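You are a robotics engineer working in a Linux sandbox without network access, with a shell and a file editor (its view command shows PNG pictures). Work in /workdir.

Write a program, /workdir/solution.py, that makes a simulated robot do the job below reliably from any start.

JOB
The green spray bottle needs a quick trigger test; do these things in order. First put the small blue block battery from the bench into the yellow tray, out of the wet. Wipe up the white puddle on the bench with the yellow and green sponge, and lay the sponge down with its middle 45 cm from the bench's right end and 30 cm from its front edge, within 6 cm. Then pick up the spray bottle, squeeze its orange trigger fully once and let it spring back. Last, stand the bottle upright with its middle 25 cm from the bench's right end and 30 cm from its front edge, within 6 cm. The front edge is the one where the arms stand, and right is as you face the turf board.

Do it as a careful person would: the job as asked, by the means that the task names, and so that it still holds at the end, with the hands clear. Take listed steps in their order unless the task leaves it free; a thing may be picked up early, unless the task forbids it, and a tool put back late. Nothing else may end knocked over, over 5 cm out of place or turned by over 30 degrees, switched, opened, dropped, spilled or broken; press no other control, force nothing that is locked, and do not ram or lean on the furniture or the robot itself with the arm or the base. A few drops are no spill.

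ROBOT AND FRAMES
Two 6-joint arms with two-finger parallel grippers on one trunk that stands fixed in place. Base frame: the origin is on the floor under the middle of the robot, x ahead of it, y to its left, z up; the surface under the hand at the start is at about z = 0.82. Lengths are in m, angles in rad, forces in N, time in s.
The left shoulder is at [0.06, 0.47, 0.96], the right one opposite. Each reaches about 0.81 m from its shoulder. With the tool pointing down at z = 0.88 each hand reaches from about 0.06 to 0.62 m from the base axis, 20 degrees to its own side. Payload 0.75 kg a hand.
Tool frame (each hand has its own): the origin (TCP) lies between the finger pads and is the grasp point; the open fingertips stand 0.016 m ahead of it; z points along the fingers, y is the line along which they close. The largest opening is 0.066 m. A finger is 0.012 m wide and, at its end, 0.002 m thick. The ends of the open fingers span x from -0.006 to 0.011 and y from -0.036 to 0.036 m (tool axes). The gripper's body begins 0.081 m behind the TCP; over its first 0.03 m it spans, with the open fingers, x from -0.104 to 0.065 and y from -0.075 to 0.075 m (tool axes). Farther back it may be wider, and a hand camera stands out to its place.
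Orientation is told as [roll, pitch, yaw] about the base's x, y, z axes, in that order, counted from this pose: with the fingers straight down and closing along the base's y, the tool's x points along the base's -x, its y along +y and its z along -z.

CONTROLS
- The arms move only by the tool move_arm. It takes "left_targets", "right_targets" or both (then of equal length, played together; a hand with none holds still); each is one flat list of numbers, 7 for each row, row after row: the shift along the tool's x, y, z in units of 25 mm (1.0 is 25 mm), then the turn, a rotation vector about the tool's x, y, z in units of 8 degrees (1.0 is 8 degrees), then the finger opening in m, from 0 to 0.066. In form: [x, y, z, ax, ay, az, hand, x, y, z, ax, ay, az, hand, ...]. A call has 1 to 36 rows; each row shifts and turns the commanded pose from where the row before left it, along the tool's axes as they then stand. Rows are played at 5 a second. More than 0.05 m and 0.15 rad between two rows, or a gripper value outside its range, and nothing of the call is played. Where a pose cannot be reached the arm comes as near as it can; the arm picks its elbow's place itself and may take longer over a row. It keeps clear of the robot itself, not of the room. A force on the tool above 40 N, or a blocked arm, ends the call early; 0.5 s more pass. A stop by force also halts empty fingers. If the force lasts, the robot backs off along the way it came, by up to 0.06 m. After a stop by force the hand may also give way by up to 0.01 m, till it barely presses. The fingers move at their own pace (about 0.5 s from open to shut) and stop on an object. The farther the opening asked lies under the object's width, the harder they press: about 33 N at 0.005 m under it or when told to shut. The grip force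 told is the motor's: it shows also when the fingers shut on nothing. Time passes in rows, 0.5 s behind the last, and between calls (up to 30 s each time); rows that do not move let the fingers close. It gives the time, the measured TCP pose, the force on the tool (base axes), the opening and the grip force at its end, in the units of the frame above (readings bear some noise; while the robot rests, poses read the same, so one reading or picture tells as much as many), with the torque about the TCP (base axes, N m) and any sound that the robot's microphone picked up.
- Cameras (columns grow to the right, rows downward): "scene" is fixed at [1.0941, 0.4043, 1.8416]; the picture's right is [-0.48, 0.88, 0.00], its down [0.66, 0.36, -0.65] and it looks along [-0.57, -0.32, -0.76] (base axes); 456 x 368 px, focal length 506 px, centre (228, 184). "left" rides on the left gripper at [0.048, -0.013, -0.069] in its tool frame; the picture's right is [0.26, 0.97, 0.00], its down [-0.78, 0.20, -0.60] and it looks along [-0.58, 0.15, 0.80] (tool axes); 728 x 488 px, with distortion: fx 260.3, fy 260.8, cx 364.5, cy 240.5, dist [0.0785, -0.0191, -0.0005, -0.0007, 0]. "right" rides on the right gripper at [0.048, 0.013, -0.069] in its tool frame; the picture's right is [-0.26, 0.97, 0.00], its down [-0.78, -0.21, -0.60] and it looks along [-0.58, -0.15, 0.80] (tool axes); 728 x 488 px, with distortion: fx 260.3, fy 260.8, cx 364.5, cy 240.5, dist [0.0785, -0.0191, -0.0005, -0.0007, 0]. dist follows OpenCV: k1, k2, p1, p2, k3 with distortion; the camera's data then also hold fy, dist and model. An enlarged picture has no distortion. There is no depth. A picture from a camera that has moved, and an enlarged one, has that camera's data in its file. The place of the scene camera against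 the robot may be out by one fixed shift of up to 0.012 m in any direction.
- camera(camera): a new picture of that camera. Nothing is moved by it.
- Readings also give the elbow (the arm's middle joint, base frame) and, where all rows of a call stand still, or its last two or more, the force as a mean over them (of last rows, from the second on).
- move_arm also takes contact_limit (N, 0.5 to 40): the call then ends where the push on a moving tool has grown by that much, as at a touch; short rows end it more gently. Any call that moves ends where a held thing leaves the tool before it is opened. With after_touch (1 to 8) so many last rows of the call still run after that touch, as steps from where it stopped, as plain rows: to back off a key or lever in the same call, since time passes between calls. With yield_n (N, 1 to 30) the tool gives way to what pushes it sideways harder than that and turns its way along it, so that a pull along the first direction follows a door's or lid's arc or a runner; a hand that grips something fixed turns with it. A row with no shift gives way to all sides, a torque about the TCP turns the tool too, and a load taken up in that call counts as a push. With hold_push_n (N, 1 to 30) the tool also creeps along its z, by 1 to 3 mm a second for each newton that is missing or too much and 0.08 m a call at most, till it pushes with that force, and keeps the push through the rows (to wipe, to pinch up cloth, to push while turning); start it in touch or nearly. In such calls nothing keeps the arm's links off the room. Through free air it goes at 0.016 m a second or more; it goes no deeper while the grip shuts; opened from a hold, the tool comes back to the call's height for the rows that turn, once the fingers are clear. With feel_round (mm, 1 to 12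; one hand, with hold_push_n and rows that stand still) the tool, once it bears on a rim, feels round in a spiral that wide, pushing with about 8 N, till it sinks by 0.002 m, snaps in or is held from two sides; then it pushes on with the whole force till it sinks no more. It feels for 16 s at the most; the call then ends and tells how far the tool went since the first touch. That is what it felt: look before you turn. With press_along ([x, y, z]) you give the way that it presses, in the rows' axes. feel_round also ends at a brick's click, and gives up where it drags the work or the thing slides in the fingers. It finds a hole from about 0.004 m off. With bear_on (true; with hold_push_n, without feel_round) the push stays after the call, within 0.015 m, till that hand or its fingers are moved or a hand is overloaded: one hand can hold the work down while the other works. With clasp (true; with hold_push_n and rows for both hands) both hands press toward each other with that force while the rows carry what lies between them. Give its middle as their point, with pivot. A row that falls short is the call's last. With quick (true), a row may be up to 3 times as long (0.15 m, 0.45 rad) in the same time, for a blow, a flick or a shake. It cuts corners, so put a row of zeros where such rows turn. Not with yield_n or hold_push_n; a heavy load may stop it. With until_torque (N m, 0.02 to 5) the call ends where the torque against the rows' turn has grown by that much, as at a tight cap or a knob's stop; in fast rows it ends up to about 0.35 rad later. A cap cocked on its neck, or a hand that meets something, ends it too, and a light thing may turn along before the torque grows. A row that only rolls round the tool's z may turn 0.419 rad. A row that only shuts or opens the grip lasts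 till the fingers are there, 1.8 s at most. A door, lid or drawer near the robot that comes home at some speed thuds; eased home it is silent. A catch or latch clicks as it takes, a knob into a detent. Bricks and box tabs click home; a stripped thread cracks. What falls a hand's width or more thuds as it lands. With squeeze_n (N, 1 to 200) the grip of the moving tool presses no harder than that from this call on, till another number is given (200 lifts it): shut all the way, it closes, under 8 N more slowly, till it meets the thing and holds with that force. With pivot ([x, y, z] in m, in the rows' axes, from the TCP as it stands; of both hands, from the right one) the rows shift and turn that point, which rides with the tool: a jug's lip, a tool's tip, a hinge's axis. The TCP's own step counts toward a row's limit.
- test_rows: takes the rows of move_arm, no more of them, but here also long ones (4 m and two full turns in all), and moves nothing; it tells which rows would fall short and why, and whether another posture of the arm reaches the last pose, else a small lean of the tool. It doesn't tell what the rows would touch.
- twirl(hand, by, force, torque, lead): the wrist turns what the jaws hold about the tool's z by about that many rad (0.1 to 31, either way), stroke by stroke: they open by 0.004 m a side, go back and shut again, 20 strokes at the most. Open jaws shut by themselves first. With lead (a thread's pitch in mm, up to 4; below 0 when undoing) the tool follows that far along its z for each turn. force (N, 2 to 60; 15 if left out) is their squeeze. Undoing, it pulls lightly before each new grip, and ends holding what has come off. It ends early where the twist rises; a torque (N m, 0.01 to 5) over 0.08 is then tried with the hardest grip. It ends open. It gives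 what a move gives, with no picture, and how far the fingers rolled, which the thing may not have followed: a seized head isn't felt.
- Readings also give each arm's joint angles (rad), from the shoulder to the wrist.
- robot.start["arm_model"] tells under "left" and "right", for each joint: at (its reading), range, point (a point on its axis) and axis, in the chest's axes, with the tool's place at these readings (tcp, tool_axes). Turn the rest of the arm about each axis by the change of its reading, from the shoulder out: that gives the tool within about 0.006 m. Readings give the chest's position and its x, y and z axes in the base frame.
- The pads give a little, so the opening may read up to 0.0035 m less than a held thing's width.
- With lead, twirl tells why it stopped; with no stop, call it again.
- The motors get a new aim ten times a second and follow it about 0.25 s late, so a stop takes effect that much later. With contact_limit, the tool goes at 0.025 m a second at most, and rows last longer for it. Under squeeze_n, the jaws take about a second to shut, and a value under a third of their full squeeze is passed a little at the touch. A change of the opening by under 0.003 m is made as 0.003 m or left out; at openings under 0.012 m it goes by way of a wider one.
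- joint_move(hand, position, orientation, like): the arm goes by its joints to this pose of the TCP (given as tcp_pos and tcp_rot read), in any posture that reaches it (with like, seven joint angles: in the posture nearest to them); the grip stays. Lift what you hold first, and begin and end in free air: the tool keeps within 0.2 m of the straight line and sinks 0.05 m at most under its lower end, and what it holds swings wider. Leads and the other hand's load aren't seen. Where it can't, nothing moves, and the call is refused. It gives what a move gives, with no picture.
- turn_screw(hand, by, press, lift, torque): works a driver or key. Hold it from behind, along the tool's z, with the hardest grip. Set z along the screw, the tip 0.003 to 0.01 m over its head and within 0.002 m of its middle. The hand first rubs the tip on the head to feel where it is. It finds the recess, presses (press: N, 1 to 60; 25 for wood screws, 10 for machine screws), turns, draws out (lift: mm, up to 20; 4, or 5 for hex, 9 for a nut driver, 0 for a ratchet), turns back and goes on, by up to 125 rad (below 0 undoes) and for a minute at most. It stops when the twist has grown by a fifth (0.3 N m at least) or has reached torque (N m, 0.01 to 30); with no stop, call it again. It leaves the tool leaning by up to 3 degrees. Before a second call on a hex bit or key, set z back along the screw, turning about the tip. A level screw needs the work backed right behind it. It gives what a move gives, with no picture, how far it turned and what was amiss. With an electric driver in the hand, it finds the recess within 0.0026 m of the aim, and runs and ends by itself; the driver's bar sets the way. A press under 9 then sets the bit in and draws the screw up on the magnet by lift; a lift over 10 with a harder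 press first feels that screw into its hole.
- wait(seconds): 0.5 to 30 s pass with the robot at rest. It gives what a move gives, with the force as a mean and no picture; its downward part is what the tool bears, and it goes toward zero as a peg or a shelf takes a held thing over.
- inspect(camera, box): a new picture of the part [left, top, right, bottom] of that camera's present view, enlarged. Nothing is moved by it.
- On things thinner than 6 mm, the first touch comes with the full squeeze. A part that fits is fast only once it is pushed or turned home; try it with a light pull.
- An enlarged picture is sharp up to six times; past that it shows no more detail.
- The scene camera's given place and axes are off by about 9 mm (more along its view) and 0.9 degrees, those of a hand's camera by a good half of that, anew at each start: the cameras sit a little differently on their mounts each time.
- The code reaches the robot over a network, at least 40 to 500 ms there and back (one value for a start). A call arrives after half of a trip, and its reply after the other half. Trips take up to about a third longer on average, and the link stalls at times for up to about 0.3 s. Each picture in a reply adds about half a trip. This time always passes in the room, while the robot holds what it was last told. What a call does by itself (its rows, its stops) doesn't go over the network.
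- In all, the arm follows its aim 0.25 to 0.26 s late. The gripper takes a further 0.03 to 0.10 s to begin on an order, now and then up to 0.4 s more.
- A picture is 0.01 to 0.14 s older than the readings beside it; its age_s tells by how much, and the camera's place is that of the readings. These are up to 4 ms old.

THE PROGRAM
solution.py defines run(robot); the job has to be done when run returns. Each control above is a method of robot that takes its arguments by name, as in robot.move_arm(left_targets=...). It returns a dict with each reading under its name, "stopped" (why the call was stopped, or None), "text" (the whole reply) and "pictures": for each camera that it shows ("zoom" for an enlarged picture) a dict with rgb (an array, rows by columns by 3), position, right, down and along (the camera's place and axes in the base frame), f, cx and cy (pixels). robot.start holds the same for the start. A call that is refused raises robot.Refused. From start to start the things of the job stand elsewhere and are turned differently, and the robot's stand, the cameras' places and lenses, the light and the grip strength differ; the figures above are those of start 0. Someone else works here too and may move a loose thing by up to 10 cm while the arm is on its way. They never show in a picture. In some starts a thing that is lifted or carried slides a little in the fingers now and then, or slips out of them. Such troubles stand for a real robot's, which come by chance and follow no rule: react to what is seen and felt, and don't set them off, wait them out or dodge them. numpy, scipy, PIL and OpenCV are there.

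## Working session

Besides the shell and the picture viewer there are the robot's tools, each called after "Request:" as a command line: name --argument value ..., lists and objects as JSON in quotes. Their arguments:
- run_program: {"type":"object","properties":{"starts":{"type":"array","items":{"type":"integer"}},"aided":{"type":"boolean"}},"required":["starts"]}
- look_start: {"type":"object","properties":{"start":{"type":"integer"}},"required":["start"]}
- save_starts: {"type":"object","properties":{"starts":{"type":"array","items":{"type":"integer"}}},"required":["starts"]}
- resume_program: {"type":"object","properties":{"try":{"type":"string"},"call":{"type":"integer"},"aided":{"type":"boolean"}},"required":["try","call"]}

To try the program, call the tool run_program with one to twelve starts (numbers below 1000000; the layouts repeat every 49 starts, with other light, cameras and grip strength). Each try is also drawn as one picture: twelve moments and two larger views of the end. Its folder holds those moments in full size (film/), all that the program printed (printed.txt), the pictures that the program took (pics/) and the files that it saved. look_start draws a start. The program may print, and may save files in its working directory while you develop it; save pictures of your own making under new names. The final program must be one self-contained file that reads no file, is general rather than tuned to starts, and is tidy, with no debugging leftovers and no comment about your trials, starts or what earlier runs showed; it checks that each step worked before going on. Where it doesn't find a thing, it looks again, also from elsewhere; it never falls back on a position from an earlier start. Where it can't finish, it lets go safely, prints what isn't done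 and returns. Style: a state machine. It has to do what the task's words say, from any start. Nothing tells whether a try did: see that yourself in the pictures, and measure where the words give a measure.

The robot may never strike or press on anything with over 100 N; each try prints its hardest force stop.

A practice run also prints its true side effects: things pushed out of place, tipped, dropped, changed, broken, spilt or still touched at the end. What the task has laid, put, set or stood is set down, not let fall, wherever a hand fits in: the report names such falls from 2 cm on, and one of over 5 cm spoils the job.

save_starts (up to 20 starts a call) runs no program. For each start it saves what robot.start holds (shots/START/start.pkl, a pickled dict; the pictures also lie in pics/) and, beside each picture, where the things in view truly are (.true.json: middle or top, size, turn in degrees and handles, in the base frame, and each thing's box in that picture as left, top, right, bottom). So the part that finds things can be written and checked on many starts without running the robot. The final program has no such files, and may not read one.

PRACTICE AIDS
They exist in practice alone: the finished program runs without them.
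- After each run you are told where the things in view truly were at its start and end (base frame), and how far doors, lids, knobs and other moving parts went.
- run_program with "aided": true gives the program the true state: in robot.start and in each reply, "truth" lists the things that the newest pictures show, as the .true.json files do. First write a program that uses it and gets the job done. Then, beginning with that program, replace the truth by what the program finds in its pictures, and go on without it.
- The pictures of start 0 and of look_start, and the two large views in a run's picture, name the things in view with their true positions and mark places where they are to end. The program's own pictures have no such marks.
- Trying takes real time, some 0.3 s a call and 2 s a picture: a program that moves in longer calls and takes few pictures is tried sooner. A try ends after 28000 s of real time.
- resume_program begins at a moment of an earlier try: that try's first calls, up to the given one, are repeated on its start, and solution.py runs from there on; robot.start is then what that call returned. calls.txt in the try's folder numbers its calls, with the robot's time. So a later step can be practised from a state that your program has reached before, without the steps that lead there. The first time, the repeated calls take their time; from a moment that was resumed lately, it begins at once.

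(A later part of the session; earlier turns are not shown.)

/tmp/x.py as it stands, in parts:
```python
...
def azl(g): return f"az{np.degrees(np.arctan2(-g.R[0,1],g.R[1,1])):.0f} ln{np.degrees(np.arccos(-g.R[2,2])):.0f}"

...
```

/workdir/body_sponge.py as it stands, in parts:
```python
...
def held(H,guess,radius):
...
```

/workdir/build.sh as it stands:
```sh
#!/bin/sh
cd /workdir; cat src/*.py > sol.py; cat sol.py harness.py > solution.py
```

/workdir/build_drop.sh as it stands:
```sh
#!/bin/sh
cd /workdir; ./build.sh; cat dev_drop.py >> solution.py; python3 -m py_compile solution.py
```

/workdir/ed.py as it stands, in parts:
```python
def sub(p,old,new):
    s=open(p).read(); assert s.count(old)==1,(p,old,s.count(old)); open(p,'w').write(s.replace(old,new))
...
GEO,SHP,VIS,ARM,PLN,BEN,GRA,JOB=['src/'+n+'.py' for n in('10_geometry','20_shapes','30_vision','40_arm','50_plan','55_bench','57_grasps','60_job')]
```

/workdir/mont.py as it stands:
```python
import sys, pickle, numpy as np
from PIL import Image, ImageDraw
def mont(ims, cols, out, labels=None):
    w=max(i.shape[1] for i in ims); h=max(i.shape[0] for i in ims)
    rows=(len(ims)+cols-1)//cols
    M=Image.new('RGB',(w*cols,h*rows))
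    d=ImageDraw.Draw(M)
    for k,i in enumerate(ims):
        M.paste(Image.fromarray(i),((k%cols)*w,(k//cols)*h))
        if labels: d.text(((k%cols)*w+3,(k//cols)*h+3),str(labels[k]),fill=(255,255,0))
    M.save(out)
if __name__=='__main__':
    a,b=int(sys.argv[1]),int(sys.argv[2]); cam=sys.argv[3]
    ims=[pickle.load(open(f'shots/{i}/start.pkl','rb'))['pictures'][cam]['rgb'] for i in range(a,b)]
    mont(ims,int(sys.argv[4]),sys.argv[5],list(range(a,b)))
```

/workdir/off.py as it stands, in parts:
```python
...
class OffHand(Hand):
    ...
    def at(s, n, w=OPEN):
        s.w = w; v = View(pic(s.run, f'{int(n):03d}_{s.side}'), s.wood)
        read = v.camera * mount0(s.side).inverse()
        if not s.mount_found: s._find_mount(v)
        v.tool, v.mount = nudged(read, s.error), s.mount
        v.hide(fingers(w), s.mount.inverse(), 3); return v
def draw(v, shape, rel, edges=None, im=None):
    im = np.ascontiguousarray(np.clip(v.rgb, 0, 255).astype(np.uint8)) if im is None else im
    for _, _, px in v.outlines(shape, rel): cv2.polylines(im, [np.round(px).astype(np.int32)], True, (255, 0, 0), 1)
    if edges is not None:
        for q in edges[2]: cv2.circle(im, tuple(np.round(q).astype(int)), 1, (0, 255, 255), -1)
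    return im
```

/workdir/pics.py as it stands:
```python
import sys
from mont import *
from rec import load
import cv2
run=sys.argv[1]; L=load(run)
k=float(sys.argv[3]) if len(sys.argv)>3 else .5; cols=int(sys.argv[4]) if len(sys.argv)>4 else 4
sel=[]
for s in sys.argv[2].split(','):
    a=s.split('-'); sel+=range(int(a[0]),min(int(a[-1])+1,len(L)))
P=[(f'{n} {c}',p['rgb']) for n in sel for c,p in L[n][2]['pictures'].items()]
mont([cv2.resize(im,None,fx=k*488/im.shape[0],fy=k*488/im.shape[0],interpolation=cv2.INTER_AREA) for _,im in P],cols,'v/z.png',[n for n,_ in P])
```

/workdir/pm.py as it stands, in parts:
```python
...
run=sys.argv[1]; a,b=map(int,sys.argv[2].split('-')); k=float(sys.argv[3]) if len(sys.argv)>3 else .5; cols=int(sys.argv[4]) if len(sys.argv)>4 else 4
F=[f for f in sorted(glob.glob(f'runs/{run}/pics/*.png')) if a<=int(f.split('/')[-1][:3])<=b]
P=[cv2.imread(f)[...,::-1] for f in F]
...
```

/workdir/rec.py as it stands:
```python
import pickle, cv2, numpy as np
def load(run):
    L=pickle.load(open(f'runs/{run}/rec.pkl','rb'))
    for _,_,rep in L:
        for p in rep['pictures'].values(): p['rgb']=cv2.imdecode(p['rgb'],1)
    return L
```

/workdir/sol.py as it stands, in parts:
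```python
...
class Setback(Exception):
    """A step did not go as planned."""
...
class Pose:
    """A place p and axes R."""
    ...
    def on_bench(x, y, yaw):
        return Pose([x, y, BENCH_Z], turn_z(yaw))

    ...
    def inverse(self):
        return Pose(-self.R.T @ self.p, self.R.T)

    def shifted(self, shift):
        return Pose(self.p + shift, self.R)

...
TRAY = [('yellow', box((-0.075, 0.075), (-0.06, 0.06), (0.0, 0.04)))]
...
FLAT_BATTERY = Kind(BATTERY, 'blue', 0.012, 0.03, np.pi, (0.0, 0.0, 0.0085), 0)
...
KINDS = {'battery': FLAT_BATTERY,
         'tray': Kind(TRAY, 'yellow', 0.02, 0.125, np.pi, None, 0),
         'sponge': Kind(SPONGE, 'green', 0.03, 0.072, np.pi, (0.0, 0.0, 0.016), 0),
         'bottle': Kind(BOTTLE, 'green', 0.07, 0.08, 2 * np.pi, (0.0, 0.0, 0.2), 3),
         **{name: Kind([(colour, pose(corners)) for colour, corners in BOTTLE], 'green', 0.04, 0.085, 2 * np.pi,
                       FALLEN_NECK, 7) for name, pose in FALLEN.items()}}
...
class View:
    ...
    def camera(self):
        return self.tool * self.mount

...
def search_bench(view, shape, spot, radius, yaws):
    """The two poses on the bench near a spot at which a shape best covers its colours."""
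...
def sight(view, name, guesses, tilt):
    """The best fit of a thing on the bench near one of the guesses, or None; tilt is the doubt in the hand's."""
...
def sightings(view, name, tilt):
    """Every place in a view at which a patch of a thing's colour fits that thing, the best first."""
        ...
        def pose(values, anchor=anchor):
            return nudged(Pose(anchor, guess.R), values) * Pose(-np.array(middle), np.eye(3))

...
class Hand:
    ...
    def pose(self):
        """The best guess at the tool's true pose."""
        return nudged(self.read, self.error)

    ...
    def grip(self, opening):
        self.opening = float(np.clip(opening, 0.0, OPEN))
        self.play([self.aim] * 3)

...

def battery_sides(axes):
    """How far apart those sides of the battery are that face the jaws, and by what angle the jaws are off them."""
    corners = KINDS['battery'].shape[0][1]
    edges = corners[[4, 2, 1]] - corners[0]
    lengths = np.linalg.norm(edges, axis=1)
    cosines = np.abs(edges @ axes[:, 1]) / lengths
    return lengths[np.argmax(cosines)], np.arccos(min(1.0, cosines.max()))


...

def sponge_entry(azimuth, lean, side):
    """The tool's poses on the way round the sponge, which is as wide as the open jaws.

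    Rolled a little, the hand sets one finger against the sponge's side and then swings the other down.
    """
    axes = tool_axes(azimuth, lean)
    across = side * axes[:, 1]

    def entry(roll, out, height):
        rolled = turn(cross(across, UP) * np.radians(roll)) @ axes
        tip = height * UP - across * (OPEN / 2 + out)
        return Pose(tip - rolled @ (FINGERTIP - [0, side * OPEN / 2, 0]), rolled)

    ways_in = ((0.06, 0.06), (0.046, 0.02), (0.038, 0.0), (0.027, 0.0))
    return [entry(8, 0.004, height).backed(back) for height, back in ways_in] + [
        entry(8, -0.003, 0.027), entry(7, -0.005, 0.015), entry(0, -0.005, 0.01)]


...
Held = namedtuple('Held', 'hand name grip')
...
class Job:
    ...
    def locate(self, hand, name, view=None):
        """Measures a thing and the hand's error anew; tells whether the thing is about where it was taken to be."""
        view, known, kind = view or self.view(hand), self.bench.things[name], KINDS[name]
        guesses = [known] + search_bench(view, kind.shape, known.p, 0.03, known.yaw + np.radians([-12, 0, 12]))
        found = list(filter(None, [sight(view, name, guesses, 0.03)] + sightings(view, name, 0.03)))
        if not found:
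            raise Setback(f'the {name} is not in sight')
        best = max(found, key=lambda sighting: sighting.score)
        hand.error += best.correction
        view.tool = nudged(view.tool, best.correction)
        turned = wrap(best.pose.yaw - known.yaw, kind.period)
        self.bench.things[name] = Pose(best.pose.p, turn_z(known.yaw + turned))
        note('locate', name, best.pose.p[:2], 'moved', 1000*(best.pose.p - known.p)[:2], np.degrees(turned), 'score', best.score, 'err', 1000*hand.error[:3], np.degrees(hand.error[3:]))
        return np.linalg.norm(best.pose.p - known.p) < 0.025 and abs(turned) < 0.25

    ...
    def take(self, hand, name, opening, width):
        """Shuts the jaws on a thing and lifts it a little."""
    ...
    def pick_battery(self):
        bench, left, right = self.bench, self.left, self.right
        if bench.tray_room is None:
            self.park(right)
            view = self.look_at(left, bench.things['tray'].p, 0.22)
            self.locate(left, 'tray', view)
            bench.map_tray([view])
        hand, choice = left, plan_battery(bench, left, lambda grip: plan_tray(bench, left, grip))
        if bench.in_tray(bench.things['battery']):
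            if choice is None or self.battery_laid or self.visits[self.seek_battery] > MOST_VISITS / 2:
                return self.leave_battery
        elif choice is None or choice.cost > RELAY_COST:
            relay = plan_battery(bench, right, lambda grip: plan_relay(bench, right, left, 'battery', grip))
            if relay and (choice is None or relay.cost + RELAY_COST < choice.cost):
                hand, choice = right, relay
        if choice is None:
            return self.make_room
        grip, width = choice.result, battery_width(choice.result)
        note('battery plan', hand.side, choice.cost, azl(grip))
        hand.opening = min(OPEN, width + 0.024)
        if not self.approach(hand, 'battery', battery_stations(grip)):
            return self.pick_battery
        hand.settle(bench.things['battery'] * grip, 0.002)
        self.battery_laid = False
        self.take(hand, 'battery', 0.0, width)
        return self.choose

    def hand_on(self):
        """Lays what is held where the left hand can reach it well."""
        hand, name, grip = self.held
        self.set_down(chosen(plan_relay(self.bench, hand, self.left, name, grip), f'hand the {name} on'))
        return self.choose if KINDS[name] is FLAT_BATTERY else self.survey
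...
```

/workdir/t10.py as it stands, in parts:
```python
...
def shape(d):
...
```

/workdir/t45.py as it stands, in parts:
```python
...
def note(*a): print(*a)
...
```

```bash
cd /workdir; cat runs/034_start6/log.txt | cut -c1-190 | sed -n '150,330p' | grep -v "camera {" 
```

```text
  #123 229.5 l 4  [0.4361, 0.1164, 0.8534] F [-0.2, 0.4, -8.8] w 0.016 33.0 
  #124 231.1 l 4  [0.4353, 0.1171, 0.8469] F [2.6, -1.5, 15.4] w 0.016 33.1 
  #125 232.8 l 4  [0.4361, 0.1159, 0.8466] F [-1.2, 3.1, 21.0] w 0.016 32.6 
  #126 233.8 l 1  [0.4362, 0.1158, 0.8466] F [-5.5, 6.6, 12.6] w 0.016 33.2 
  #127 236.5 l 3  [0.4366, 0.1162, 0.8467] F [2.0, -1.0, 0.2] w 0.066 0.0 
  #128 238.6 l 6  [0.438, 0.115, 0.891] F [-1.6, 1.8, -10.2] w 0.066 0.0 
  #129 241.0 l 8  [0.4309, 0.1216, 0.9565] F [-0.9, 1.0, -9.4] w 0.066 0.0 
locate battery [0.429 0.114] moved [ 1. -6.] -179.7 score 7.4 err [-1.9 -1.4 10.9] [-2.6  2.3 -1.3]
  #131 244.9 l 12  [0.2764, 0.3988, 1.1051] F [9.8, -5.2, 7.4] w 0.066 0.0 
  #132 246.8 r 5  [0.2414, -0.3386, 1.0957] F [-6.7, -5.9, -9.8] w 0.066 0.1 
  #134 250.4 r 8  [0.4404, -0.2082, 1.0785] F [-12.8, -7.1, -5.9] w 0.066 0.0 
  #136 254.5 r 9  [0.2603, -0.0618, 1.0774] F [-6.0, -16.8, -8.4] w 0.066 0.0 
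  #138 259.1 r 12  [0.271, -0.3985, 1.1123] F [9.8, 3.5, 6.7] w 0.066 0.1 
  #139 261.4 l 7  [0.2564, 0.2052, 1.0783] F [-7.6, 12.1, -10.3] w 0.066 0.0 
  #141 265.2 l 7  [0.4467, 0.2766, 1.0623] F [-15.1, 7.2, -6.8] w 0.066 0.1 
survey {'tray': [0.59, 0.323, 27.813], 'sponge': [0.363, 0.224, -157.281], 'bottle': [0.384, -0.12, -177.438]} [14.0, 25.3, 29.8, 1.8, 1.6] 0.238 -0.402 (716, [0.38, 0.001]) [[0.0029, -0.8, 
  #143 267.9 l 6  [0.469, 0.1789, 0.9187] F [-18.2, 13.4, -4.0] w 0.066 0.1 
  #145 270.2 l 4  [0.4043, 0.1036, 0.9174] F [-15.6, 16.0, -3.9] w 0.066 0.0 
  #147 272.3 l 3  [0.401, 0.1715, 0.9067] F [16.0, -14.8, -1.0] w 0.066 0.1 
tumbled [0.428 0.126 0.848] [0.431 0.124 0.837] [-0.168 -0.986 -0.024] 0.063
battery plan left 13.2 az180 ln25
  #149 292.6 l 4  [0.4104, 0.1498, 0.9131] F [14.0, -11.8, -1.1] w 0.04 0.1 
locate battery [0.43 0.12] moved [-0.8 -3.4] -0.014 score 7.4 err [-1.9 -1.5  2.6] [ 1.2  1.1 -1.2]
  #151 295.5 l 7  [0.4211, 0.1326, 0.862] F [-10.9, 12.2, 2.7] w 0.04 0.1 
locate battery [0.431 0.119] moved [ 0.5 -1.1] -0.302 score 8.3 err [-1.9 -1.5  1.9] [ 1.   0.9 -1.2]
  #153 298.4 l 7  [0.4295, 0.1245, 0.8408] F [-13.2, 10.0, 3.5] w 0.04 0.1 
  #154 300.0 l 4  [0.4344, 0.1214, 0.8526] F [-0.3, 2.0, -9.4] w 0.04 0.1 
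  #155 301.6 l 4  [0.4278, 0.1256, 0.8405] F [-1.1, 2.4, 3.2] w 0.04 0.1 
  #156 303.3 l 3  [0.4278, 0.1257, 0.8402] F [2.8, -1.3, 6.6] w 0.016 32.9 
  #157 305.3 l 6  [0.4292, 0.1244, 0.8678] F [-0.8, 1.2, -11.2] w 0.016 33.1 
in hand battery 1.0 [-0.669  0.479 -0.727] [-0.999 -0.29  -0.578]
tray plan 41.9 [-0.001  0.007  0.024] az-14 ln24
  #159 309.6 l 13  [0.5302, 0.3156, 0.9498] F [-14.2, 6.1, -5.6] w 0.016 32.7 
locate tray [0.553 0.297] moved [-37.  -25.9] -0.134 score 6.7 err [-1.9 -1.5  0.5] [ 1.2  0.8 -1.2]
  #161 311.8 l 3  [0.5189, 0.3151, 0.9735] F [-1.3, 1.2, -9.3] w 0.016 33.1 
tray plan 4.7 [ 0.002 -0.001  0.024] az1 ln24
  #162 313.5 l 4  [0.5071, 0.2731, 0.9551] F [-15.4, 10.7, -4.2] w 0.016 33.1 
SETBACK stow_battery the tray is not in sight
  #164 317.4 l 10  [0.4136, 0.3341, 0.8639] F [-5.0, 1.8, 3.9] w 0.016 33.2 
in hand battery 1.0 [-0.134  0.049  0.281] [-0.085  0.427 -0.08 ]
  #166 319.9 l 4  [0.4162, 0.3327, 0.852] F [0.9, -1.2, 5.4] w 0.016 32.5 
  #167 321.3 l 3  [0.4159, 0.3319, 0.8585] F [7.1, -4.3, -9.5] w 0.016 33.0 
  #168 323.1 l 5  [0.4168, 0.3333, 0.8466] F [3.1, -1.3, 7.3] w 0.016 32.9 
  #169 324.8 l 4  [0.4178, 0.3317, 0.8401] F [-4.9, 1.6, 7.4] w 0.016 33.2 
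  #170 326.4 l 4  [0.4185, 0.3316, 0.8391] F [-4.7, 0.4, 20.0] w 0.016 33.0 
  #171 327.5 l 1  [0.4186, 0.3316, 0.8392] F [-0.4, -0.3, 11.2] w 0.016 33.0 
  #172 330.0 l 3  [0.4178, 0.3341, 0.8399] F [-4.3, 2.4, 2.8] w 0.065 0.0 
  #173 332.0 l 6  [0.4189, 0.333, 0.8863] F [-1.3, 1.1, -10.3] w 0.066 0.1 
  #174 334.4 l 8  [0.3971, 0.3184, 0.9468] F [1.5, 1.3, -11.3] w 0.066 0.1 
locate battery [0.425 0.336] moved [3.9 0.8] 0.154 score 7.8 err [-1.9 -1.5  1.3] [ 1.7  1.  -1.2]
  #176 337.7 l 9  [0.2754, 0.3994, 1.108] F [1.8, -2.8, -9.7] w 0.066 0.0 
  #177 339.6 r 5  [0.2409, -0.3388, 1.0974] F [-6.4, -5.9, -9.6] w 0.066 0.2 
  #179 343.2 r 8  [0.4401, -0.2085, 1.0809] F [-14.2, -9.3, -8.9] w 0.066 0.0 
  #181 347.4 r 9  [0.2619, -0.0627, 1.0781] F [-6.5, -16.1, -9.4] w 0.066 0.0 
  #183 352.0 r 12  [0.2697, -0.3977, 1.1129] F [9.3, 4.0, 6.4] w 0.066 0.0 
  #184 354.3 l 7  [0.2569, 0.2024, 1.0883] F [-7.8, 12.0, -10.9] w 0.066 0.0 
  #186 357.7 l 7  [0.4449, 0.2763, 1.0718] F [-15.3, 6.9, -6.7] w 0.066 0.1 
survey {'tray': [0.591, 0.322, 27.616], 'sponge': [0.363, 0.224, 22.559], 'bottle': [0.384, -0.121, -177.687]} [14.5, 26.3, 30.2, 2.0, 2.0] 0.238 -0.402 (716, [0.38, 0.001]) [[0.0033, -1.0, 
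  #188 360.7 l 7  [0.4399, 0.3966, 0.927] F [3.0, -1.9, 6.8] w 0.066 0.1 
  #190 363.0 l 4  [0.4042, 0.3039, 0.92] F [-7.4, 4.0, 0.3] w 0.066 0.1 
  #192 365.0 l 3  [0.3741, 0.3634, 0.9145] F [15.6, -5.7, 0.2] w 0.066 0.2 
tumbled [0.42  0.337 0.846] [0.422 0.338 0.837] [ 0.171 -0.985 -0.035] 0.059
battery plan left 18.0 az-0 ln25
  #194 382.6 l 11  [0.3936, 0.3257, 0.9275] F [-10.7, 9.0, -2.4] w 0.041 0.1 
locate battery [0.424 0.335] moved [ 2.  -3.7] -1.0 score 8.0 err [-2.2 -1.7  1. ] [ 1.3  0.8 -1.3]
  #196 385.6 l 8  [0.4174, 0.3329, 0.8728] F [-0.5, -0.7, 7.3] w 0.041 0.1 
locate battery [0.423 0.334] moved [-1.5 -0.3] -0.241 score 5.7 err [-2.2 -1.7  1.4] [ 1.5  1.  -1.3]
  #198 388.7 l 8  [0.4224, 0.3357, 0.8449] F [2.1, -2.5, 6.5] w 0.041 0.1 
  #199 390.3 l 3  [0.423, 0.3352, 0.8444] F [-1.6, -1.1, 7.5] w 0.016 33.0 
  #200 392.3 l 6  [0.4224, 0.3359, 0.8698] F [-1.4, 1.2, -11.6] w 0.016 32.9 
in hand battery 1.0 [ 0.334  0.485 -0.084] [-0.158  0.165 -0.311]
tray plan 12.4 [0.007 0.    0.029] az-15 ln25
  #202 395.8 l 9  [0.5414, 0.3153, 0.9569] F [-17.3, 6.2, -4.7] w 0.016 32.8 
locate tray [0.568 0.307] moved [-23.2 -15.4] -0.22 score 6.0 err [-2.2 -1.7  0.5] [ 1.8  0.7 -1.3]
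  #204 397.8 l 3  [0.5291, 0.3138, 0.979] F [-1.3, 2.0, -10.7] w 0.016 32.4 
tray plan 4.3 [0.007 0.    0.029] az-15 ln25
  #205 399.4 l 3  [0.5216, 0.3006, 0.9541] F [12.1, -5.6, 2.9] w 0.016 33.1 
locate tray [0.542 0.293] moved [-25.6 -14.1] 0.397 score 3.7 err [-2.2 -1.7 -0.6] [ 1.8  0.8 -1.3]
  #207 401.6 l 3  [0.5101, 0.2994, 0.9789] F [-2.4, 2.3, -9.4] w 0.016 33.2 
tray plan 3.7 [0.007 0.    0.029] az-15 ln25
  #208 403.1 l 3  [0.4973, 0.2873, 0.9479] F [18.1, -9.7, -0.2] w 0.016 32.9 
SETBACK stow_battery the tray is not in sight
  #210 406.3 l 8  [0.4372, 0.259, 0.8712] F [3.1, -2.6, 6.6] w 0.016 33.4 
in hand battery 0.872 [0.7 0.  1.4] [ 0.3  2.2 -0.1]
  #212 408.5 l 4  [0.4364, 0.2582, 0.8604] F [-6.5, 3.6, 3.8] w 0.016 33.2 
  #213 410.2 l 4  [0.4377, 0.2586, 0.8547] F [2.6, -4.2, 5.5] w 0.016 32.8 
  #214 411.8 l 4  [0.438, 0.2576, 0.8477] F [1.7, -2.4, 5.1] w 0.016 33.1 
  #215 413.5 l 4  [0.4392, 0.257, 0.8464] F [-0.3, -1.1, 16.1] w 0.016 33.0 
  #216 414.5 l 1  [0.4392, 0.257, 0.8463] F [0.2, 0.6, 6.4] w 0.016 32.7 
  #217 416.6 l 3  [0.4391, 0.2569, 0.8465] F [-3.8, 3.6, -2.0] w 0.066 0.1 
  #218 418.6 l 6  [0.4408, 0.2561, 0.8923] F [-1.6, 1.4, -10.4] w 0.066 0.2 
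  #219 421.0 l 8  [0.4163, 0.2499, 0.954] F [-0.4, 1.3, -11.3] w 0.066 0.0 
locate battery [0.44  0.258] moved [4.6 1.2] -0.522 score 7.5 err [-2.2 -1.7  1.3] [ 1.8  0.7 -1.3]
  #221 424.3 l 9  [0.2737, 0.3979, 1.1096] F [1.0, -1.9, -9.4] w 0.066 0.0 
  #222 426.4 r 5  [0.2412, -0.3373, 1.0962] F [-6.3, -6.2, -9.3] w 0.066 0.1 
  #224 429.9 r 8  [0.4394, -0.2085, 1.0799] F [-13.0, -10.0, -8.0] w 0.066 0.1 
  #226 434.0 r 9  [0.2607, -0.0644, 1.0795] F [-6.5, -17.4, -9.3] w 0.066 0.1 
  #228 438.6 r 12  [0.2685, -0.3984, 1.1126] F [8.9, 4.4, 6.4] w 0.066 0.0 
  #229 440.9 l 7  [0.2569, 0.2043, 1.0871] F [-8.5, 11.1, -10.8] w 0.066 0.1 
  #231 444.6 l 7  [0.4462, 0.2761, 1.0711] F [-14.4, 7.3, -7.6] w 0.066 0.1 
survey {'tray': [0.591, 0.323, 27.765], 'sponge': [0.363, 0.224, -157.282], 'bottle': [0.384, -0.12, -177.486]} [14.3, 25.9, 30.5, 1.8, 1.8] 0.238 -0.402 (716, [0.38, 0.001]) [[0.0033, -1.0,
  #233 447.3 l 6  [0.4666, 0.3146, 0.925] F [3.3, -2.0, 6.8] w 0.066 0.0 
  #235 449.6 l 4  [0.4207, 0.2301, 0.9214] F [-10.0, 6.8, -1.0] w 0.066 0.0 
  #237 451.7 l 3  [0.4006, 0.2957, 0.9111] F [15.4, -9.2, -0.3] w 0.066 0.1 
tumbled [0.435 0.26  0.847] [0.438 0.259 0.838] [ 0.194 -0.974 -0.119] 0.06
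battery plan left 65.0 az180 ln25
  #239 477.1 l 22  [0.4685, 0.272, 0.926] F [-21.8, 8.1, -3.8] w 0.04 0.0 
locate battery [0.431 0.261] moved [-7.1  1.6] 0.458 score 7.6 err [-2.4 -1.7  7. ] [ 0.9  1.3 -1.2]
  #241 480.3 l 9  [0.4411, 0.2674, 0.8702] F [21.8, -8.0, -3.3] w 0.04 0.1 
locate battery [0.429 0.258] moved [-2.1 -3.1] -0.633 score 6.5 err [-2.4 -1.7  8.9] [ 2.1  1.3 -1.2]
  #243 483.6 l 9  [0.4348, 0.26, 0.8381] F [6.2, -1.1, 6.4] w 0.04 0.1 
  #244 485.3 l 3  [0.4345, 0.2586, 0.8376] F [5.7, -1.7, 7.8] w 0.016 33.0 
  #245 487.3 l 6  [0.4342, 0.259, 0.8576] F [-3.3, 1.4, -10.4] w 0.016 33.0 
in hand battery 0.907 [ 0.6  2.3 -4.1] [ 0.8  2.  -0.5]
tray plan 32.4 [0.006 0.006 0.026] az0 ln23
  #247 494.4 l 27  [0.5474, 0.3117, 0.9483] F [-17.8, 8.3, -3.6] w 0.016 32.9 
locate tray [0.588 0.318] moved [-2.8 -4.8] -0.525 score 5.8 err [-2.4 -1.7  0.3] [ 1.7  2.1 -1.2]
  #249 497.0 l 6  [0.5733, 0.3211, 0.9256] F [-19.1, 7.9, -2.0] w 0.016 32.9 
locate tray [0.579 0.314] moved [-9.2 -4.2] -0.037 score 7.9 err [-2.4 -1.7  0.2] [ 1.7  2.1 -1.2]
  #251 499.8 l 6  [0.5852, 0.3235, 0.8946] F [4.3, -2.2, 6.3] w 0.016 33.3 
in hand battery 0.872 [ 1.6 -0.3  0.7] [0.2 2.1 0.4]
  #253 502.6 l 7  [0.5857, 0.3232, 0.8651] F [2.1, -2.3, 6.7] w 0.016 33.0 
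  #254 504.1 l 3  [0.5859, 0.3231, 0.8648] F [-17.0, 5.8, 3.1] w 0.016 33.3 
  #255 506.0 l 5  [0.5884, 0.3244, 0.8587] F [-9.2, 3.7, 8.9] w 0.016 32.8 
  #256 508.0 l 6  [0.5904, 0.3237, 0.8551] F [2.6, 0.1, 12.9] w 0.016 32.6 
  #257 509.1 l 1  [0.59, 0.3238, 0.8547] F [-3.6, 2.3, 6.5] w 0.016 32.5 
  #258 511.6 l 3  [0.5901, 0.3241, 0.855] F [2.4, -1.1, 0.9] w 0.026 0.0 
  #259 513.6 l 6  [0.5915, 0.323, 0.899] F [-1.6, 0.8, -10.8] w 0.026 0.1 
  #260 516.0 l 8  [0.5706, 0.3122, 0.9596] F [-2.1, 1.3, -9.8] w 0.026 0.1 
  #261 518.5 l 8  [0.549, 0.3351, 0.9355] F [12.4, -4.3, -0.8] w 0.066 0.0 
locate tray [0.588 0.315] moved [9.7 1.1] 0.695 score 9.5 err [-2.4 -1.7  4.9] [-0.2  1.9 -1.2]
  #263 521.6 l 8  [0.5477, 0.337, 0.9874] F [-1.2, 0.0, -9.4] w 0.066 0.1 
  #264 524.5 l 10  [0.2787, 0.3996, 1.1109] F [9.7, -1.7, 7.1] w 0.066 0.2 
cpu 92.9
```

```bash
cd /workdir; python3 pics.py 034_start6 160,163,203,206,209,248 0.6 3
```

```text
(no output)
```

View /workdir/v/z.png

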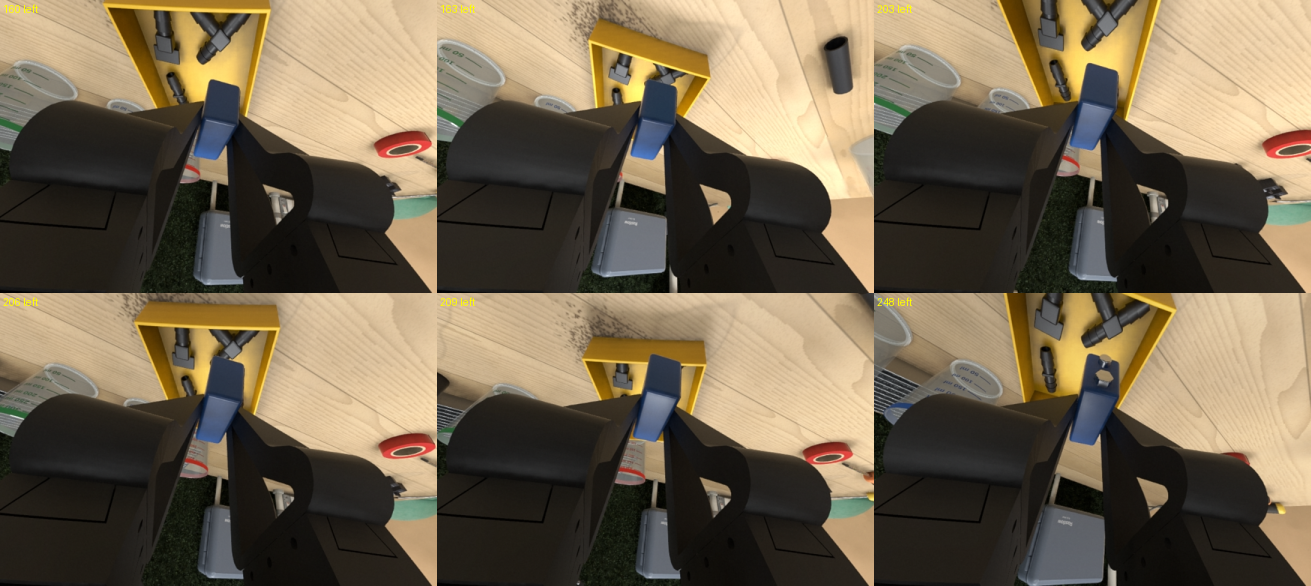

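```bash
cd /workdir; python3 - <<'EOF'
import glob,re,numpy as np
n=0;big=[]
for f in sorted(glob.glob('runs/0[2-3]*/log.txt')):
    for l in open(f):
        m=re.match(r'locate tray \[.*?\] moved \[(.*?)\] (\S+) score (\S+)',l)
        if m:
            v=np.array(m.group(1).split(),float); n+=1
            if np.linalg.norm(v)>12: big.append((f.split('/')[1],v.tolist(),m.group(3)))
        if 'tray is not in sight' in l: big.append((f.split('/')[1],l.strip()))
print(n); [print(b) for b in big]
EOF
cat off.py; cat t47.py | head -50
```

```text
307
('020_start13', [-4.5, -14.5], '5.3')
('021_start107', [-6.1, -17.7], '6.2')
('021_start107', [2.2, 14.4], '8.2')
('021_start109', [-12.8, -8.9], '10.7')
('021_start119', [-9.1, -13.2], '11.2')
('022_start124', [-6.2, -12.0], '9.5')
('022_start124', [14.0, 2.6], '10.9')
('022_start129', 'SETBACK stow_battery the tray is not in sight')
('023_start141', [10.4, 7.7], '11.3')
('024_start135', [-3.6, -14.7], '6.2')
('024_start135', [2.2, 12.6], '8.1')
('025_start145', [2.4, 17.3], '6.9')
('025_start158', [-11.3, -10.5], '10.4')
('025_start158', [12.6, -14.6], '7.8')
('032_start1', [-13.9, -5.5], '6.9')
('032_start1', [12.0, -2.0], '12.9')
('034_start6', [-37.0, -25.9], '6.7')
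('034_start6', 'SETBACK stow_battery the tray is not in sight')
('034_start6', [-23.2, -15.4], '6.0')
('034_start6', [-25.6, -14.1], '3.7')
('034_start6', 'SETBACK stow_battery the tray is not in sight')
('035_start213', [7.6, 9.5], '4.9')
# offline views from a run's pics/ folder (no rec.pkl needed)
import json, glob, numpy as np, cv2, importlib.util, sys
exec(''.join(open(f).read() for f in sorted(glob.glob('/workdir/src/*.py'))))
np.set_printoptions(suppress=True, linewidth=200, precision=3)
def note(*a): pass
def pic(run, name):
    p = json.load(open(f'/workdir/runs/{run}/pics/{name}.json')); p['rgb'] = cv2.imread(f'/workdir/runs/{run}/pics/{name}.png')[..., ::-1].copy(); return p
def mount0(side):
    s = 1 if side == 'left' else -1
    A = np.column_stack([[s*.26,.97,0],[-.78,s*.2,-.6],[-.58,s*.15,.8]])
    return Pose([.048,-s*.013,-.069], Rotation.from_matrix(A).as_matrix())
class OffHand(Hand):
    def __init__(s, run, side):
        s.run, s.side, s.mount, s.mount_found = run, side, mount0(side), False
        s.wood = View(pic(run, '000_' + side)).wood; s.w = OPEN; s.error = np.zeros(6)
        s.at(sorted(f.split('/')[-1][:3] for f in glob.glob(f'/workdir/runs/{run}/pics/*_{side}.png'))[1])
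    width = property(lambda s: s.w)
    def at(s, n, w=OPEN):
        s.w = w; v = View(pic(s.run, f'{int(n):03d}_{s.side}'), s.wood)
        read = v.camera * mount0(s.side).inverse()
        if not s.mount_found: s._find_mount(v)
        v.tool, v.mount = nudged(read, s.error), s.mount
        v.hide(fingers(w), s.mount.inverse(), 3); return v
def draw(v, shape, rel, edges=None, im=None):
    im = np.ascontiguousarray(np.clip(v.rgb, 0, 255).astype(np.uint8)) if im is None else im
    for _, _, px in v.outlines(shape, rel): cv2.polylines(im, [np.round(px).astype(np.int32)], True, (255, 0, 0), 1)
    if edges is not None:
        for q in edges[2]: cv2.circle(im, tuple(np.round(q).astype(int)), 1, (0, 255, 255), -1)
    return im
from t46 import *
import time
off.note=lambda *a: print(*a)
ims=[]
for r in sys.argv[1:]:
  for V,spot in cases(r):
    t=time.time(); print(r,end=' '); p=fit_tumbled(V,spot)
    for v in V:
        ims.append(crop(v,draw(v,[('label',CELL)],v.camera.inverse()*p),p.p,53,2)[::1,::1])
print(time.time()-t)
mont(ims,6,'v/z.png')
```

```bash
cd /workdir; ls runs/034_start6/pics | grep left.png | tr '\n' ' '; cat > t48.py <<'EOF'
from off import *
from mont import *
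import rec
run='034_start6'
L=rec.load(run)
cams=[n for n,(name,kw,rep) in enumerate(L) if name=='camera']
h=OffHand(run,'left'); ims=[]
tray=Pose.on_bench(.591,.323,np.radians(27.8))
files=sorted(f.split('/')[-1] for f in glob.glob(f'runs/{run}/pics/*.png') if not f.split('/')[-1].startswith('000'))
for n in (160,163,203,206,209,248,250):
    f=files[cams.index(n)]
    h.error=np.r_[-.002,-.0016,.001,np.radians([1.3,.9,-1.2])]
    v=h.at(f[:3],.016)
    s=sight(v,'tray',[tray],.03)
    print(n,f,s and (s.pose.p[:2]-tray.p[:2],s.score,len(s.edges[0])))
    im=draw(v,TRAY,v.camera.inverse()*tray)
    for g in search_bench(v,TRAY,tray.p,.03,tray.yaw+np.radians([-12,0,12])):
        t=sight(v,'tray',[g],.03); print('   guess',g.p[:2]-tray.p[:2],t and (t.pose.p[:2]-tray.p[:2],t.score,len(t.edges[0])))
    for t in sightings(v,'tray',.03): print('   free',(t.pose.p[:2]-tray.p[:2],t.score,len(t.edges[0])))
    im[v.seen==0]//=2
    ims.append(cv2.resize(im,None,fx=.6,fy=.6))
mont(ims,3,'v/z.png')
EOF
python3 t48.py
```

```text
000_left.png 016_left.png 018_left.png 021_left.png 024_left.png 026_left.png 034_left.png 051_left.png 054_left.png 056_left.png 059_left.png 061_left.png 064_left.png 066_left.png 087_left.png 089_left.png 091_left.png 094_left.png 096_left.png 099_left.png 101_left.png 124_left.png 126_left.png 128_left.png 130_left.png 133_left.png 135_left.png 137_left.png 144_left.png 146_left.png 160_left.png 172_left.png 174_left.png 176_left.png 178_left.png 180_left.png 183_left.png 185_left.png 191_left.png 194_left.png 197_left.png 199_left.png 210_left.png 221_left.png 223_left.png 225_left.png 227_left.png 229_left.png 232_left.png 234_left.png 238_left.png 240_left.png 243_left.png 247_left.png 249_left.png 258_left.png 269_left.png 271_left.png 273_left.png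 276_left.png 278_left.png 281_left.png 283_left.png 287_left.png 289_left.png 291_left.png 293_left.png 304_left.png 160 194_left.png (array([-0.003, -0.006]), np.float64(4.8358921654990965), 101)
   guess [-0.    -0.006] (array([-0.003, -0.006]), np.float64(4.8353425277534585), 101)
   free (array([-0.038, -0.024]), np.float64(5.712975426284695), 157)
163 197_left.png (array([-0.001, -0.006]), np.float64(5.369147876461124), 131)
   guess [-0.    -0.009] (array([-0.001, -0.006]), np.float64(5.368538974360717), 131)
203 240_left.png (array([ 0.002, -0.003]), np.float64(4.6079215325764675), 111)
   guess [ 0.    -0.006] (array([-0.001, -0.004]), np.float64(4.612327086907651), 114)
   free (array([-0.024, -0.017]), np.float64(5.26236741639922), 155)
206 243_left.png (array([-0.003, -0.007]), np.float64(6.584158639237291), 164)
   guess [-0.003 -0.007] (array([-0.003, -0.007]), np.float64(6.584521167015722), 164)
   free (array([-0.069, -0.04 ]), np.float64(2.4718215487839603), 125)
209 247_left.png (array([-0.002, -0.007]), np.float64(4.926439265413847), 126)
   guess [-0.003 -0.009] (array([-0.003, -0.007]), np.float64(4.986088687091684), 126)
248 289_left.png (array([-0.002, -0.006]), np.float64(4.595350155668867), 121)
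   guess [-0.003 -0.006] (array([-0.003, -0.006]), np.float64(4.608789757717452), 121)
   free (array([-0.019, -0.014]), np.float64(4.8270689075764235), 139)
250 291_left.png (array([ 0.002, -0.003]), np.float64(6.043963512798747), 133)
   guess [-0.    -0.004] (array([-0.   , -0.004]), np.float64(6.194953560047682), 135)
   free (array([-0.013, -0.011]), np.float64(6.635461394557632), 140)
```

View /workdir/v/z.png

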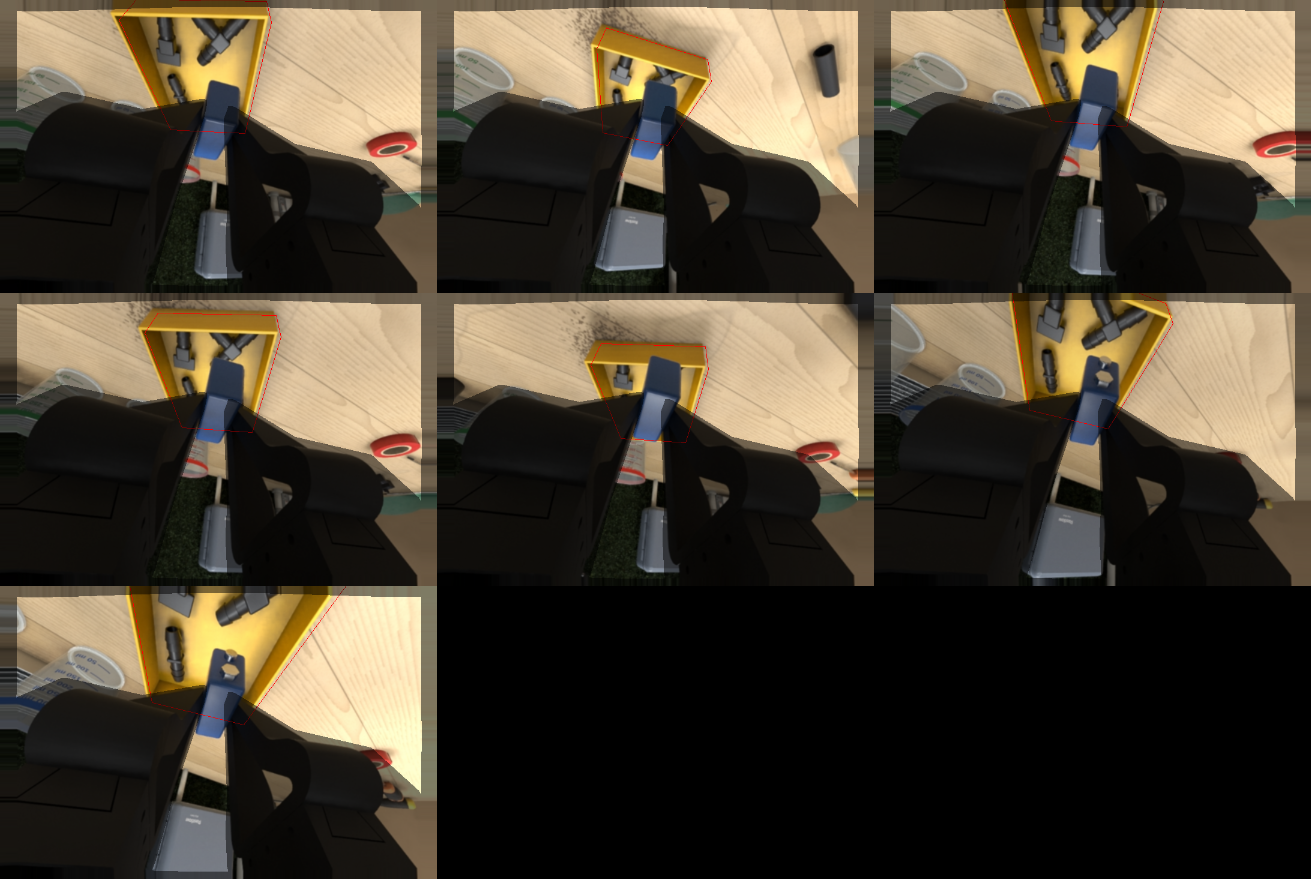

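```bash
cd /workdir; cp -r src old/src_035; cat > e16.py <<'EOF'
from ed import *
sub(JOB, """        found = list(filter(None, [sight(view, name, guesses, 0.03)] + sightings(view, name, 0.03)))
        if not found:
            raise Setback(f'the {name} is not in sight')
        best = max(found, key=lambda sighting: sighting.score)
""", """        in_place = sight(view, name, guesses, 0.03)
        found = list(filter(None, [in_place] + sightings(view, name, 0.03)))
        if not found:
            raise Setback(f'the {name} is not in sight')
        # A partly hidden outline fits in several places, so the place known before is favoured.
        best = max(found, key=lambda sighting: sighting.score * (1.3 if sighting is in_place else 1.0))
        note('   locate options', [(s is in_place, round(float(s.score), 1), (1000 * (s.pose.p - known.p)[:2]).round().tolist()) for s in found])
""")
sub(JOB, """        self.take(hand, 'battery', 0.0, width)
        return self.choose
""", """        self.take(hand, 'battery', 0.0, width)
        flat = flat_grip(self.held.grip)
        if flat and KINDS['battery'] is not FLAT_BATTERY:
            KINDS['battery'], self.held = FLAT_BATTERY, Held(hand, 'battery', flat)
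            note('laid flat', flat.p, azl(flat))
        return self.choose
""")
sub(GRA, """def sponge_entry(""", """def flat_grip(grip):
    \"\"\"A grip on the askew battery as the grip on one that lies flat, or None if the hand cannot lay it flat.\"\"\"
    edges = battery_edges()
    x, y, z = edges / np.linalg.norm(edges, axis=1, keepdims=True)
    side = -np.sign(z @ grip.R[:, 2])
    cell = Pose(KINDS['battery'].handle, np.column_stack([x, side * y, side * z]))
    flat = (cell.inverse() * grip).shifted(FLAT_BATTERY.handle)
    return flat if abs(flat.R[2, 1]) < 0.3 and -0.35 < np.arctan2(-flat.R[2, 0], -flat.R[2, 2]) < 0.9 else None


def sponge_entry(""")
sub(GRA, """def battery_sides(axes):
    \"\"\"How far apart those sides of the battery are that face the jaws, and by what angle the jaws are off them.\"\"\"
    corners = KINDS['battery'].shape[0][1]
    edges = corners[[4, 2, 1]] - corners[0]
""", """def battery_edges():
    \"\"\"The battery's length, width and thickness as vectors.\"\"\"
    corners = KINDS['battery'].shape[0][1]
    return corners[[4, 2, 1]] - corners[0]


def battery_sides(axes):
    \"\"\"How far apart those sides of the battery are that face the jaws, and by what angle the jaws are off them.\"\"\"
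    edges = battery_edges()
""")
EOF
python3 e16.py; ./build_drop.sh; cat ed.py
```

```text
def sub(p,old,new):
    s=open(p).read(); assert s.count(old)==1,(p,old,s.count(old)); open(p,'w').write(s.replace(old,new))
def between(p,a,b,new):
    s=open(p).read(); i=s.index(a); j=s.index(b,i); open(p,'w').write(s[:i]+new+s[j:])
GEO,SHP,VIS,ARM,PLN,BEN,GRA,JOB=['src/'+n+'.py' for n in('10_geometry','20_shapes','30_vision','40_arm','50_plan','55_bench','57_grasps','60_job')]
```

Request:
resume_program --try "031_start213" --call 74

```text
start 213: the program ran to its end; ended at 211 s after 59 calls; force stops 0; side effects: battery new was dropped, not set down; sponge was laid on the spill, not wiped over it; block battery was let fall 8 cm into its place; picture: runs/036_start213/film.png
truly, at the start (base frame, m): block battery middle [0.516, -0.091, 0.828], turned -19.0 degrees; samples tray middle [0.514, 0.284, 0.84], turned -57.0 degrees; sponge middle [0.408, 0.098, 0.836]; bench top top [0.615, 0.32, 0.82], turned -90.0 degrees; small spray bottle trigger middle [0.405, -0.281, 1.0], turned to -0.0 degrees (shut 0.0, open 20.0); small spray bottle middle [0.436, -0.284, 0.932], turned -6.0 degrees; barbed tee middle [0.51, 0.248, 0.831], turned -57.0 degrees; barbed elbow middle [0.474, 0.304, 0.831], turned -58.0 degrees; filter head middle [0.7, -0.18, 0.917], turned -90.0 degrees; sprinkler cap with the brown nozzle middle [0.705, -0.085, 0.946], turned -90.0 degrees; barbed end stop middle [0.56, 0.267, 0.831], turned -67.0 degrees; pipe offcut middle [0.38, 0.4, 0.828], turned -90.0 degrees; barbed joiner middle [0.525, 0.326, 0.831], turned -49.0 degrees; sprinkler riser with the brown nozzle middle [0.705, -0.085, 0.9], slid to -0.0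 (shut 0.0, open 0.08)
truly, at the end (base frame, m): block battery middle [0.518, 0.232, 0.844], turned -146.0 degrees; samples tray middle [0.514, 0.284, 0.84], turned -57.0 degrees; sponge middle [0.408, 0.097, 0.836]; bench top top [0.615, 0.32, 0.82], turned -90.0 degrees; small spray bottle trigger middle [0.405, -0.281, 1.0], turned to -0.0 degrees (shut 0.0, open 20.0); small spray bottle middle [0.436, -0.284, 0.932], turned -6.0 degrees; pipe offcut middle [0.38, 0.4, 0.828], turned -90.0 degrees; barbed elbow middle [0.474, 0.303, 0.831], turned -57.0 degrees; barbed joiner middle [0.525, 0.327, 0.831], turned -49.0 degrees; barbed tee middle [0.501, 0.251, 0.831], turned -75.0 degrees; barbed end stop middle [0.564, 0.265, 0.831], turned -66.0 degrees
truly, parts that move: small spray bottle trigger turns from 0 (shut) to 20 (open) degrees: -0 at the start, -0 to -0 on the way, -0 at the end; sprinkler riser with the brown nozzle slides from 0 (shut) to 80 (open) mm: -0 at the start, -0 to -0 on the way, -0 at the end; sprinkler riser with the green nozzle slides from 0 (shut) to 45 (open) mm: -0 at the start, -0 to -0 on the way, -0 at the end
stow_battery: the left arm stopped in row 10 (left hand): the held thing left the tool; the commanded pose is now the measured one
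the battery fell into the tray and could not be set down anew
not done: wipe up the puddle
not done: lay the sponge in its place
not done: squeeze the trigger
not done: stand the bottle in its place
```

```bash
cd /workdir; cat runs/036_start213/log.txt | cut -c1-250 | tail -62 | grep -v "camera {"; python3 pics.py 036_start213 25-40 0.6 3
```

```text
  #12 148.2 l 7  [0.448, 0.2756, 1.082] F [-14.7, 7.9, -7.6] w 0.066 0.1 
survey {'tray': [0.514, 0.289, 122.332], 'sponge': [0.408, 0.102, 177.591], 'bottle': [0.445, -0.281, 173.584]} [19.2, 29.6, 32.6, 0.0, 0.0] 0.238 -0.446 (740, [0.38, -0.046]) [[0.0027, -0.1, 2.1, -2.4, True], [0.0018, 3.1, -4.2, -0.3, True]]
  #14 150.6 l 6  [0.4478, 0.2013, 0.9285] F [-15.9, 10.4, -1.9] w 0.066 0.1 
  #16 152.1 l 4  [0.3846, 0.1234, 0.9281] F [-0.6, 2.2, 1.5] w 0.066 0.1 
  #18 153.5 l 3  [0.3805, 0.1893, 0.9223] F [14.2, -12.0, 0.3] w 0.066 0.0 
tumbled [0.401 0.153 0.856] [0.402 0.153 0.848] [ 0.355 -0.052  0.933] 0.109
  #20 156.8 l 6  [0.5111, 0.3034, 0.9553] F [-19.8, 6.6, -4.8] w 0.066 0.0 
   locate options [(True, 11.9, [-0.0, -2.0]), (False, 11.6, [-0.0, -2.0])]
locate tray [0.514 0.287] moved [-0.1 -2.2] 1.1 score 11.9 err [1.2 1.2 1.8] [ 4.6 -2.9 -0.3]
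battery plan left 67.0 az-24 ln15
  #22 160.5 l 11  [0.3983, 0.1721, 0.9363] F [15.9, -9.4, 1.3] w 0.056 0.0 
   locate options [(True, 7.5, [0.0, 2.0]), (False, 7.5, [0.0, 2.0])]
locate battery [0.402 0.155] moved [0.2 2.4] -1.5 score 7.5 err [ 1.2  1.2 -1.9] [ 4.9 -2.7 -0.3]
  #24 162.6 l 7  [0.4008, 0.1582, 0.8853] F [4.3, -1.7, 6.6] w 0.056 0.0 
   locate options [(True, 6.3, [2.0, -3.0]), (False, 6.3, [2.0, -3.0])]
locate battery [0.404 0.152] moved [ 1.7 -2.7] -0.607 score 6.3 err [ 1.2  1.2 -0.5] [ 5.  -2.7 -0.3]
  #26 165.0 l 8  [0.4012, 0.1518, 0.8566] F [5.3, -2.5, 5.7] w 0.056 0.0 
  #27 166.3 l 3  [0.4023, 0.1532, 0.8562] F [7.4, -7.1, -5.4] w 0.056 0.0 
  #28 167.5 l 3  [0.4028, 0.1507, 0.8594] F [-1.8, 2.7, -6.5] w 0.056 0.1 
  #29 168.9 l 3  [0.403, 0.1503, 0.8599] F [4.9, -1.6, 0.6] w 0.025 30.6 
  #30 170.6 l 6  [0.4022, 0.1512, 0.8819] F [-2.3, 2.2, -10.3] w 0.025 30.7 
in hand battery 0.747 [ 0.4  0.6 -1.8] [ -4.6  -0.3 -24.6]
laid flat [ 0.006 -0.001  0.02 ] az1 ln6
tray plan 15.7 [0.004 0.004 0.023] az151 ln6
  #32 173.9 l 10  [0.4965, 0.2643, 0.9628] F [0.8, -0.1, -0.2] w 0.0 24.3 ['stopped in row 10 (left hand): the held thing left the tool; the commanded pose is now the measured one']
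SETBACK stow_battery the left arm stopped in row 10 (left hand): the held thing left the tool; the commanded pose is now the measured one
  #33 175.5 l 3  [0.496, 0.2651, 0.9624] F [-11.5, 5.4, -3.7] w 0.066 0.1 
  #34 177.8 l 8  [0.4961, 0.2618, 1.0257] F [-8.7, 4.7, -9.6] w 0.066 0.1 
  #35 180.6 l 11  [0.2698, 0.3973, 1.1233] F [8.6, -2.1, 8.7] w 0.066 0.0 
  #36 181.3 l 0 {'hand': 'left', 'position': [0.2688287408099864, 0.39827406447868413, 1.1205257293985997], 'like': [0.227, -0.557, 0.0, 1.885, -0.11410391021936972, 1.6289314964398023, 0.07006669719678647], 'orientation': [-0.10015078617142492, -0.1
  #37 182.2 r 0 {'hand': 'right', 'position': [0.2712968942536198, -0.39843643877690244, 1.1172822840244228], 'like': [0.332, -0.567, 0.0, 1.904, 6.335732934219563e-05, 1.564727834367803, -0.045595698475664956], 'orientation': [-0.010881107487973163,
  #38 183.8 r 5  [0.2451, -0.3339, 1.0946] F [-7.2, -6.2, -10.2] w 0.066 0.0 
  #40 186.8 r 9  [0.4458, -0.2075, 1.0777] F [-14.2, -8.9, -8.3] w 0.066 0.2 
  #42 189.4 r 6  [0.3184, -0.1256, 1.0682] F [11.9, 14.0, 7.0] w 0.066 0.0 
  #44 192.9 r 10  [0.2742, -0.3964, 1.1129] F [8.6, 4.9, 7.2] w 0.066 0.0 
  #45 194.9 l 7  [0.2588, 0.2016, 1.0943] F [-7.6, 10.1, -10.6] w 0.066 0.1 
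  #47 197.6 l 7  [0.4475, 0.274, 1.0805] F [-15.2, 6.1, -8.4] w 0.066 0.1 
survey {'tray': [0.516, 0.289, 122.209], 'sponge': [0.408, 0.101, -2.257], 'bottle': [0.443, -0.283, 173.411]} [19.7, 36.9, 22.9, 1.1, 1.1] 0.238 -0.446 (740, [0.38, -0.046]) [[0.0024, 0.0, 2.2, -2.9, True], [0.0017, 3.5, -4.1, -0.5, True]]
  #49 201.0 l 11  [0.5447, 0.2912, 0.9252] F [-25.5, 7.9, -4.5] w 0.066 0.1 
  #51 202.6 l 4  [0.5048, 0.206, 0.922] F [-1.6, 1.1, 0.4] w 0.066 0.0 
  #53 204.8 l 7  [0.4899, 0.2673, 0.9136] F [19.3, -8.7, 0.2] w 0.066 0.1 
tumbled [0.524 0.237 0.848] [0.523 0.236 0.85 ] [-0.582  0.806  0.103] 0.055
  #55 208.6 l 7  [0.4908, 0.2679, 0.9541] F [-0.5, 0.0, -7.0] w 0.066 0.1 
  #56 211.2 l 10  [0.2715, 0.3941, 1.1144] F [9.1, -3.7, 6.9] w 0.066 0.0 
cpu 12.3
```

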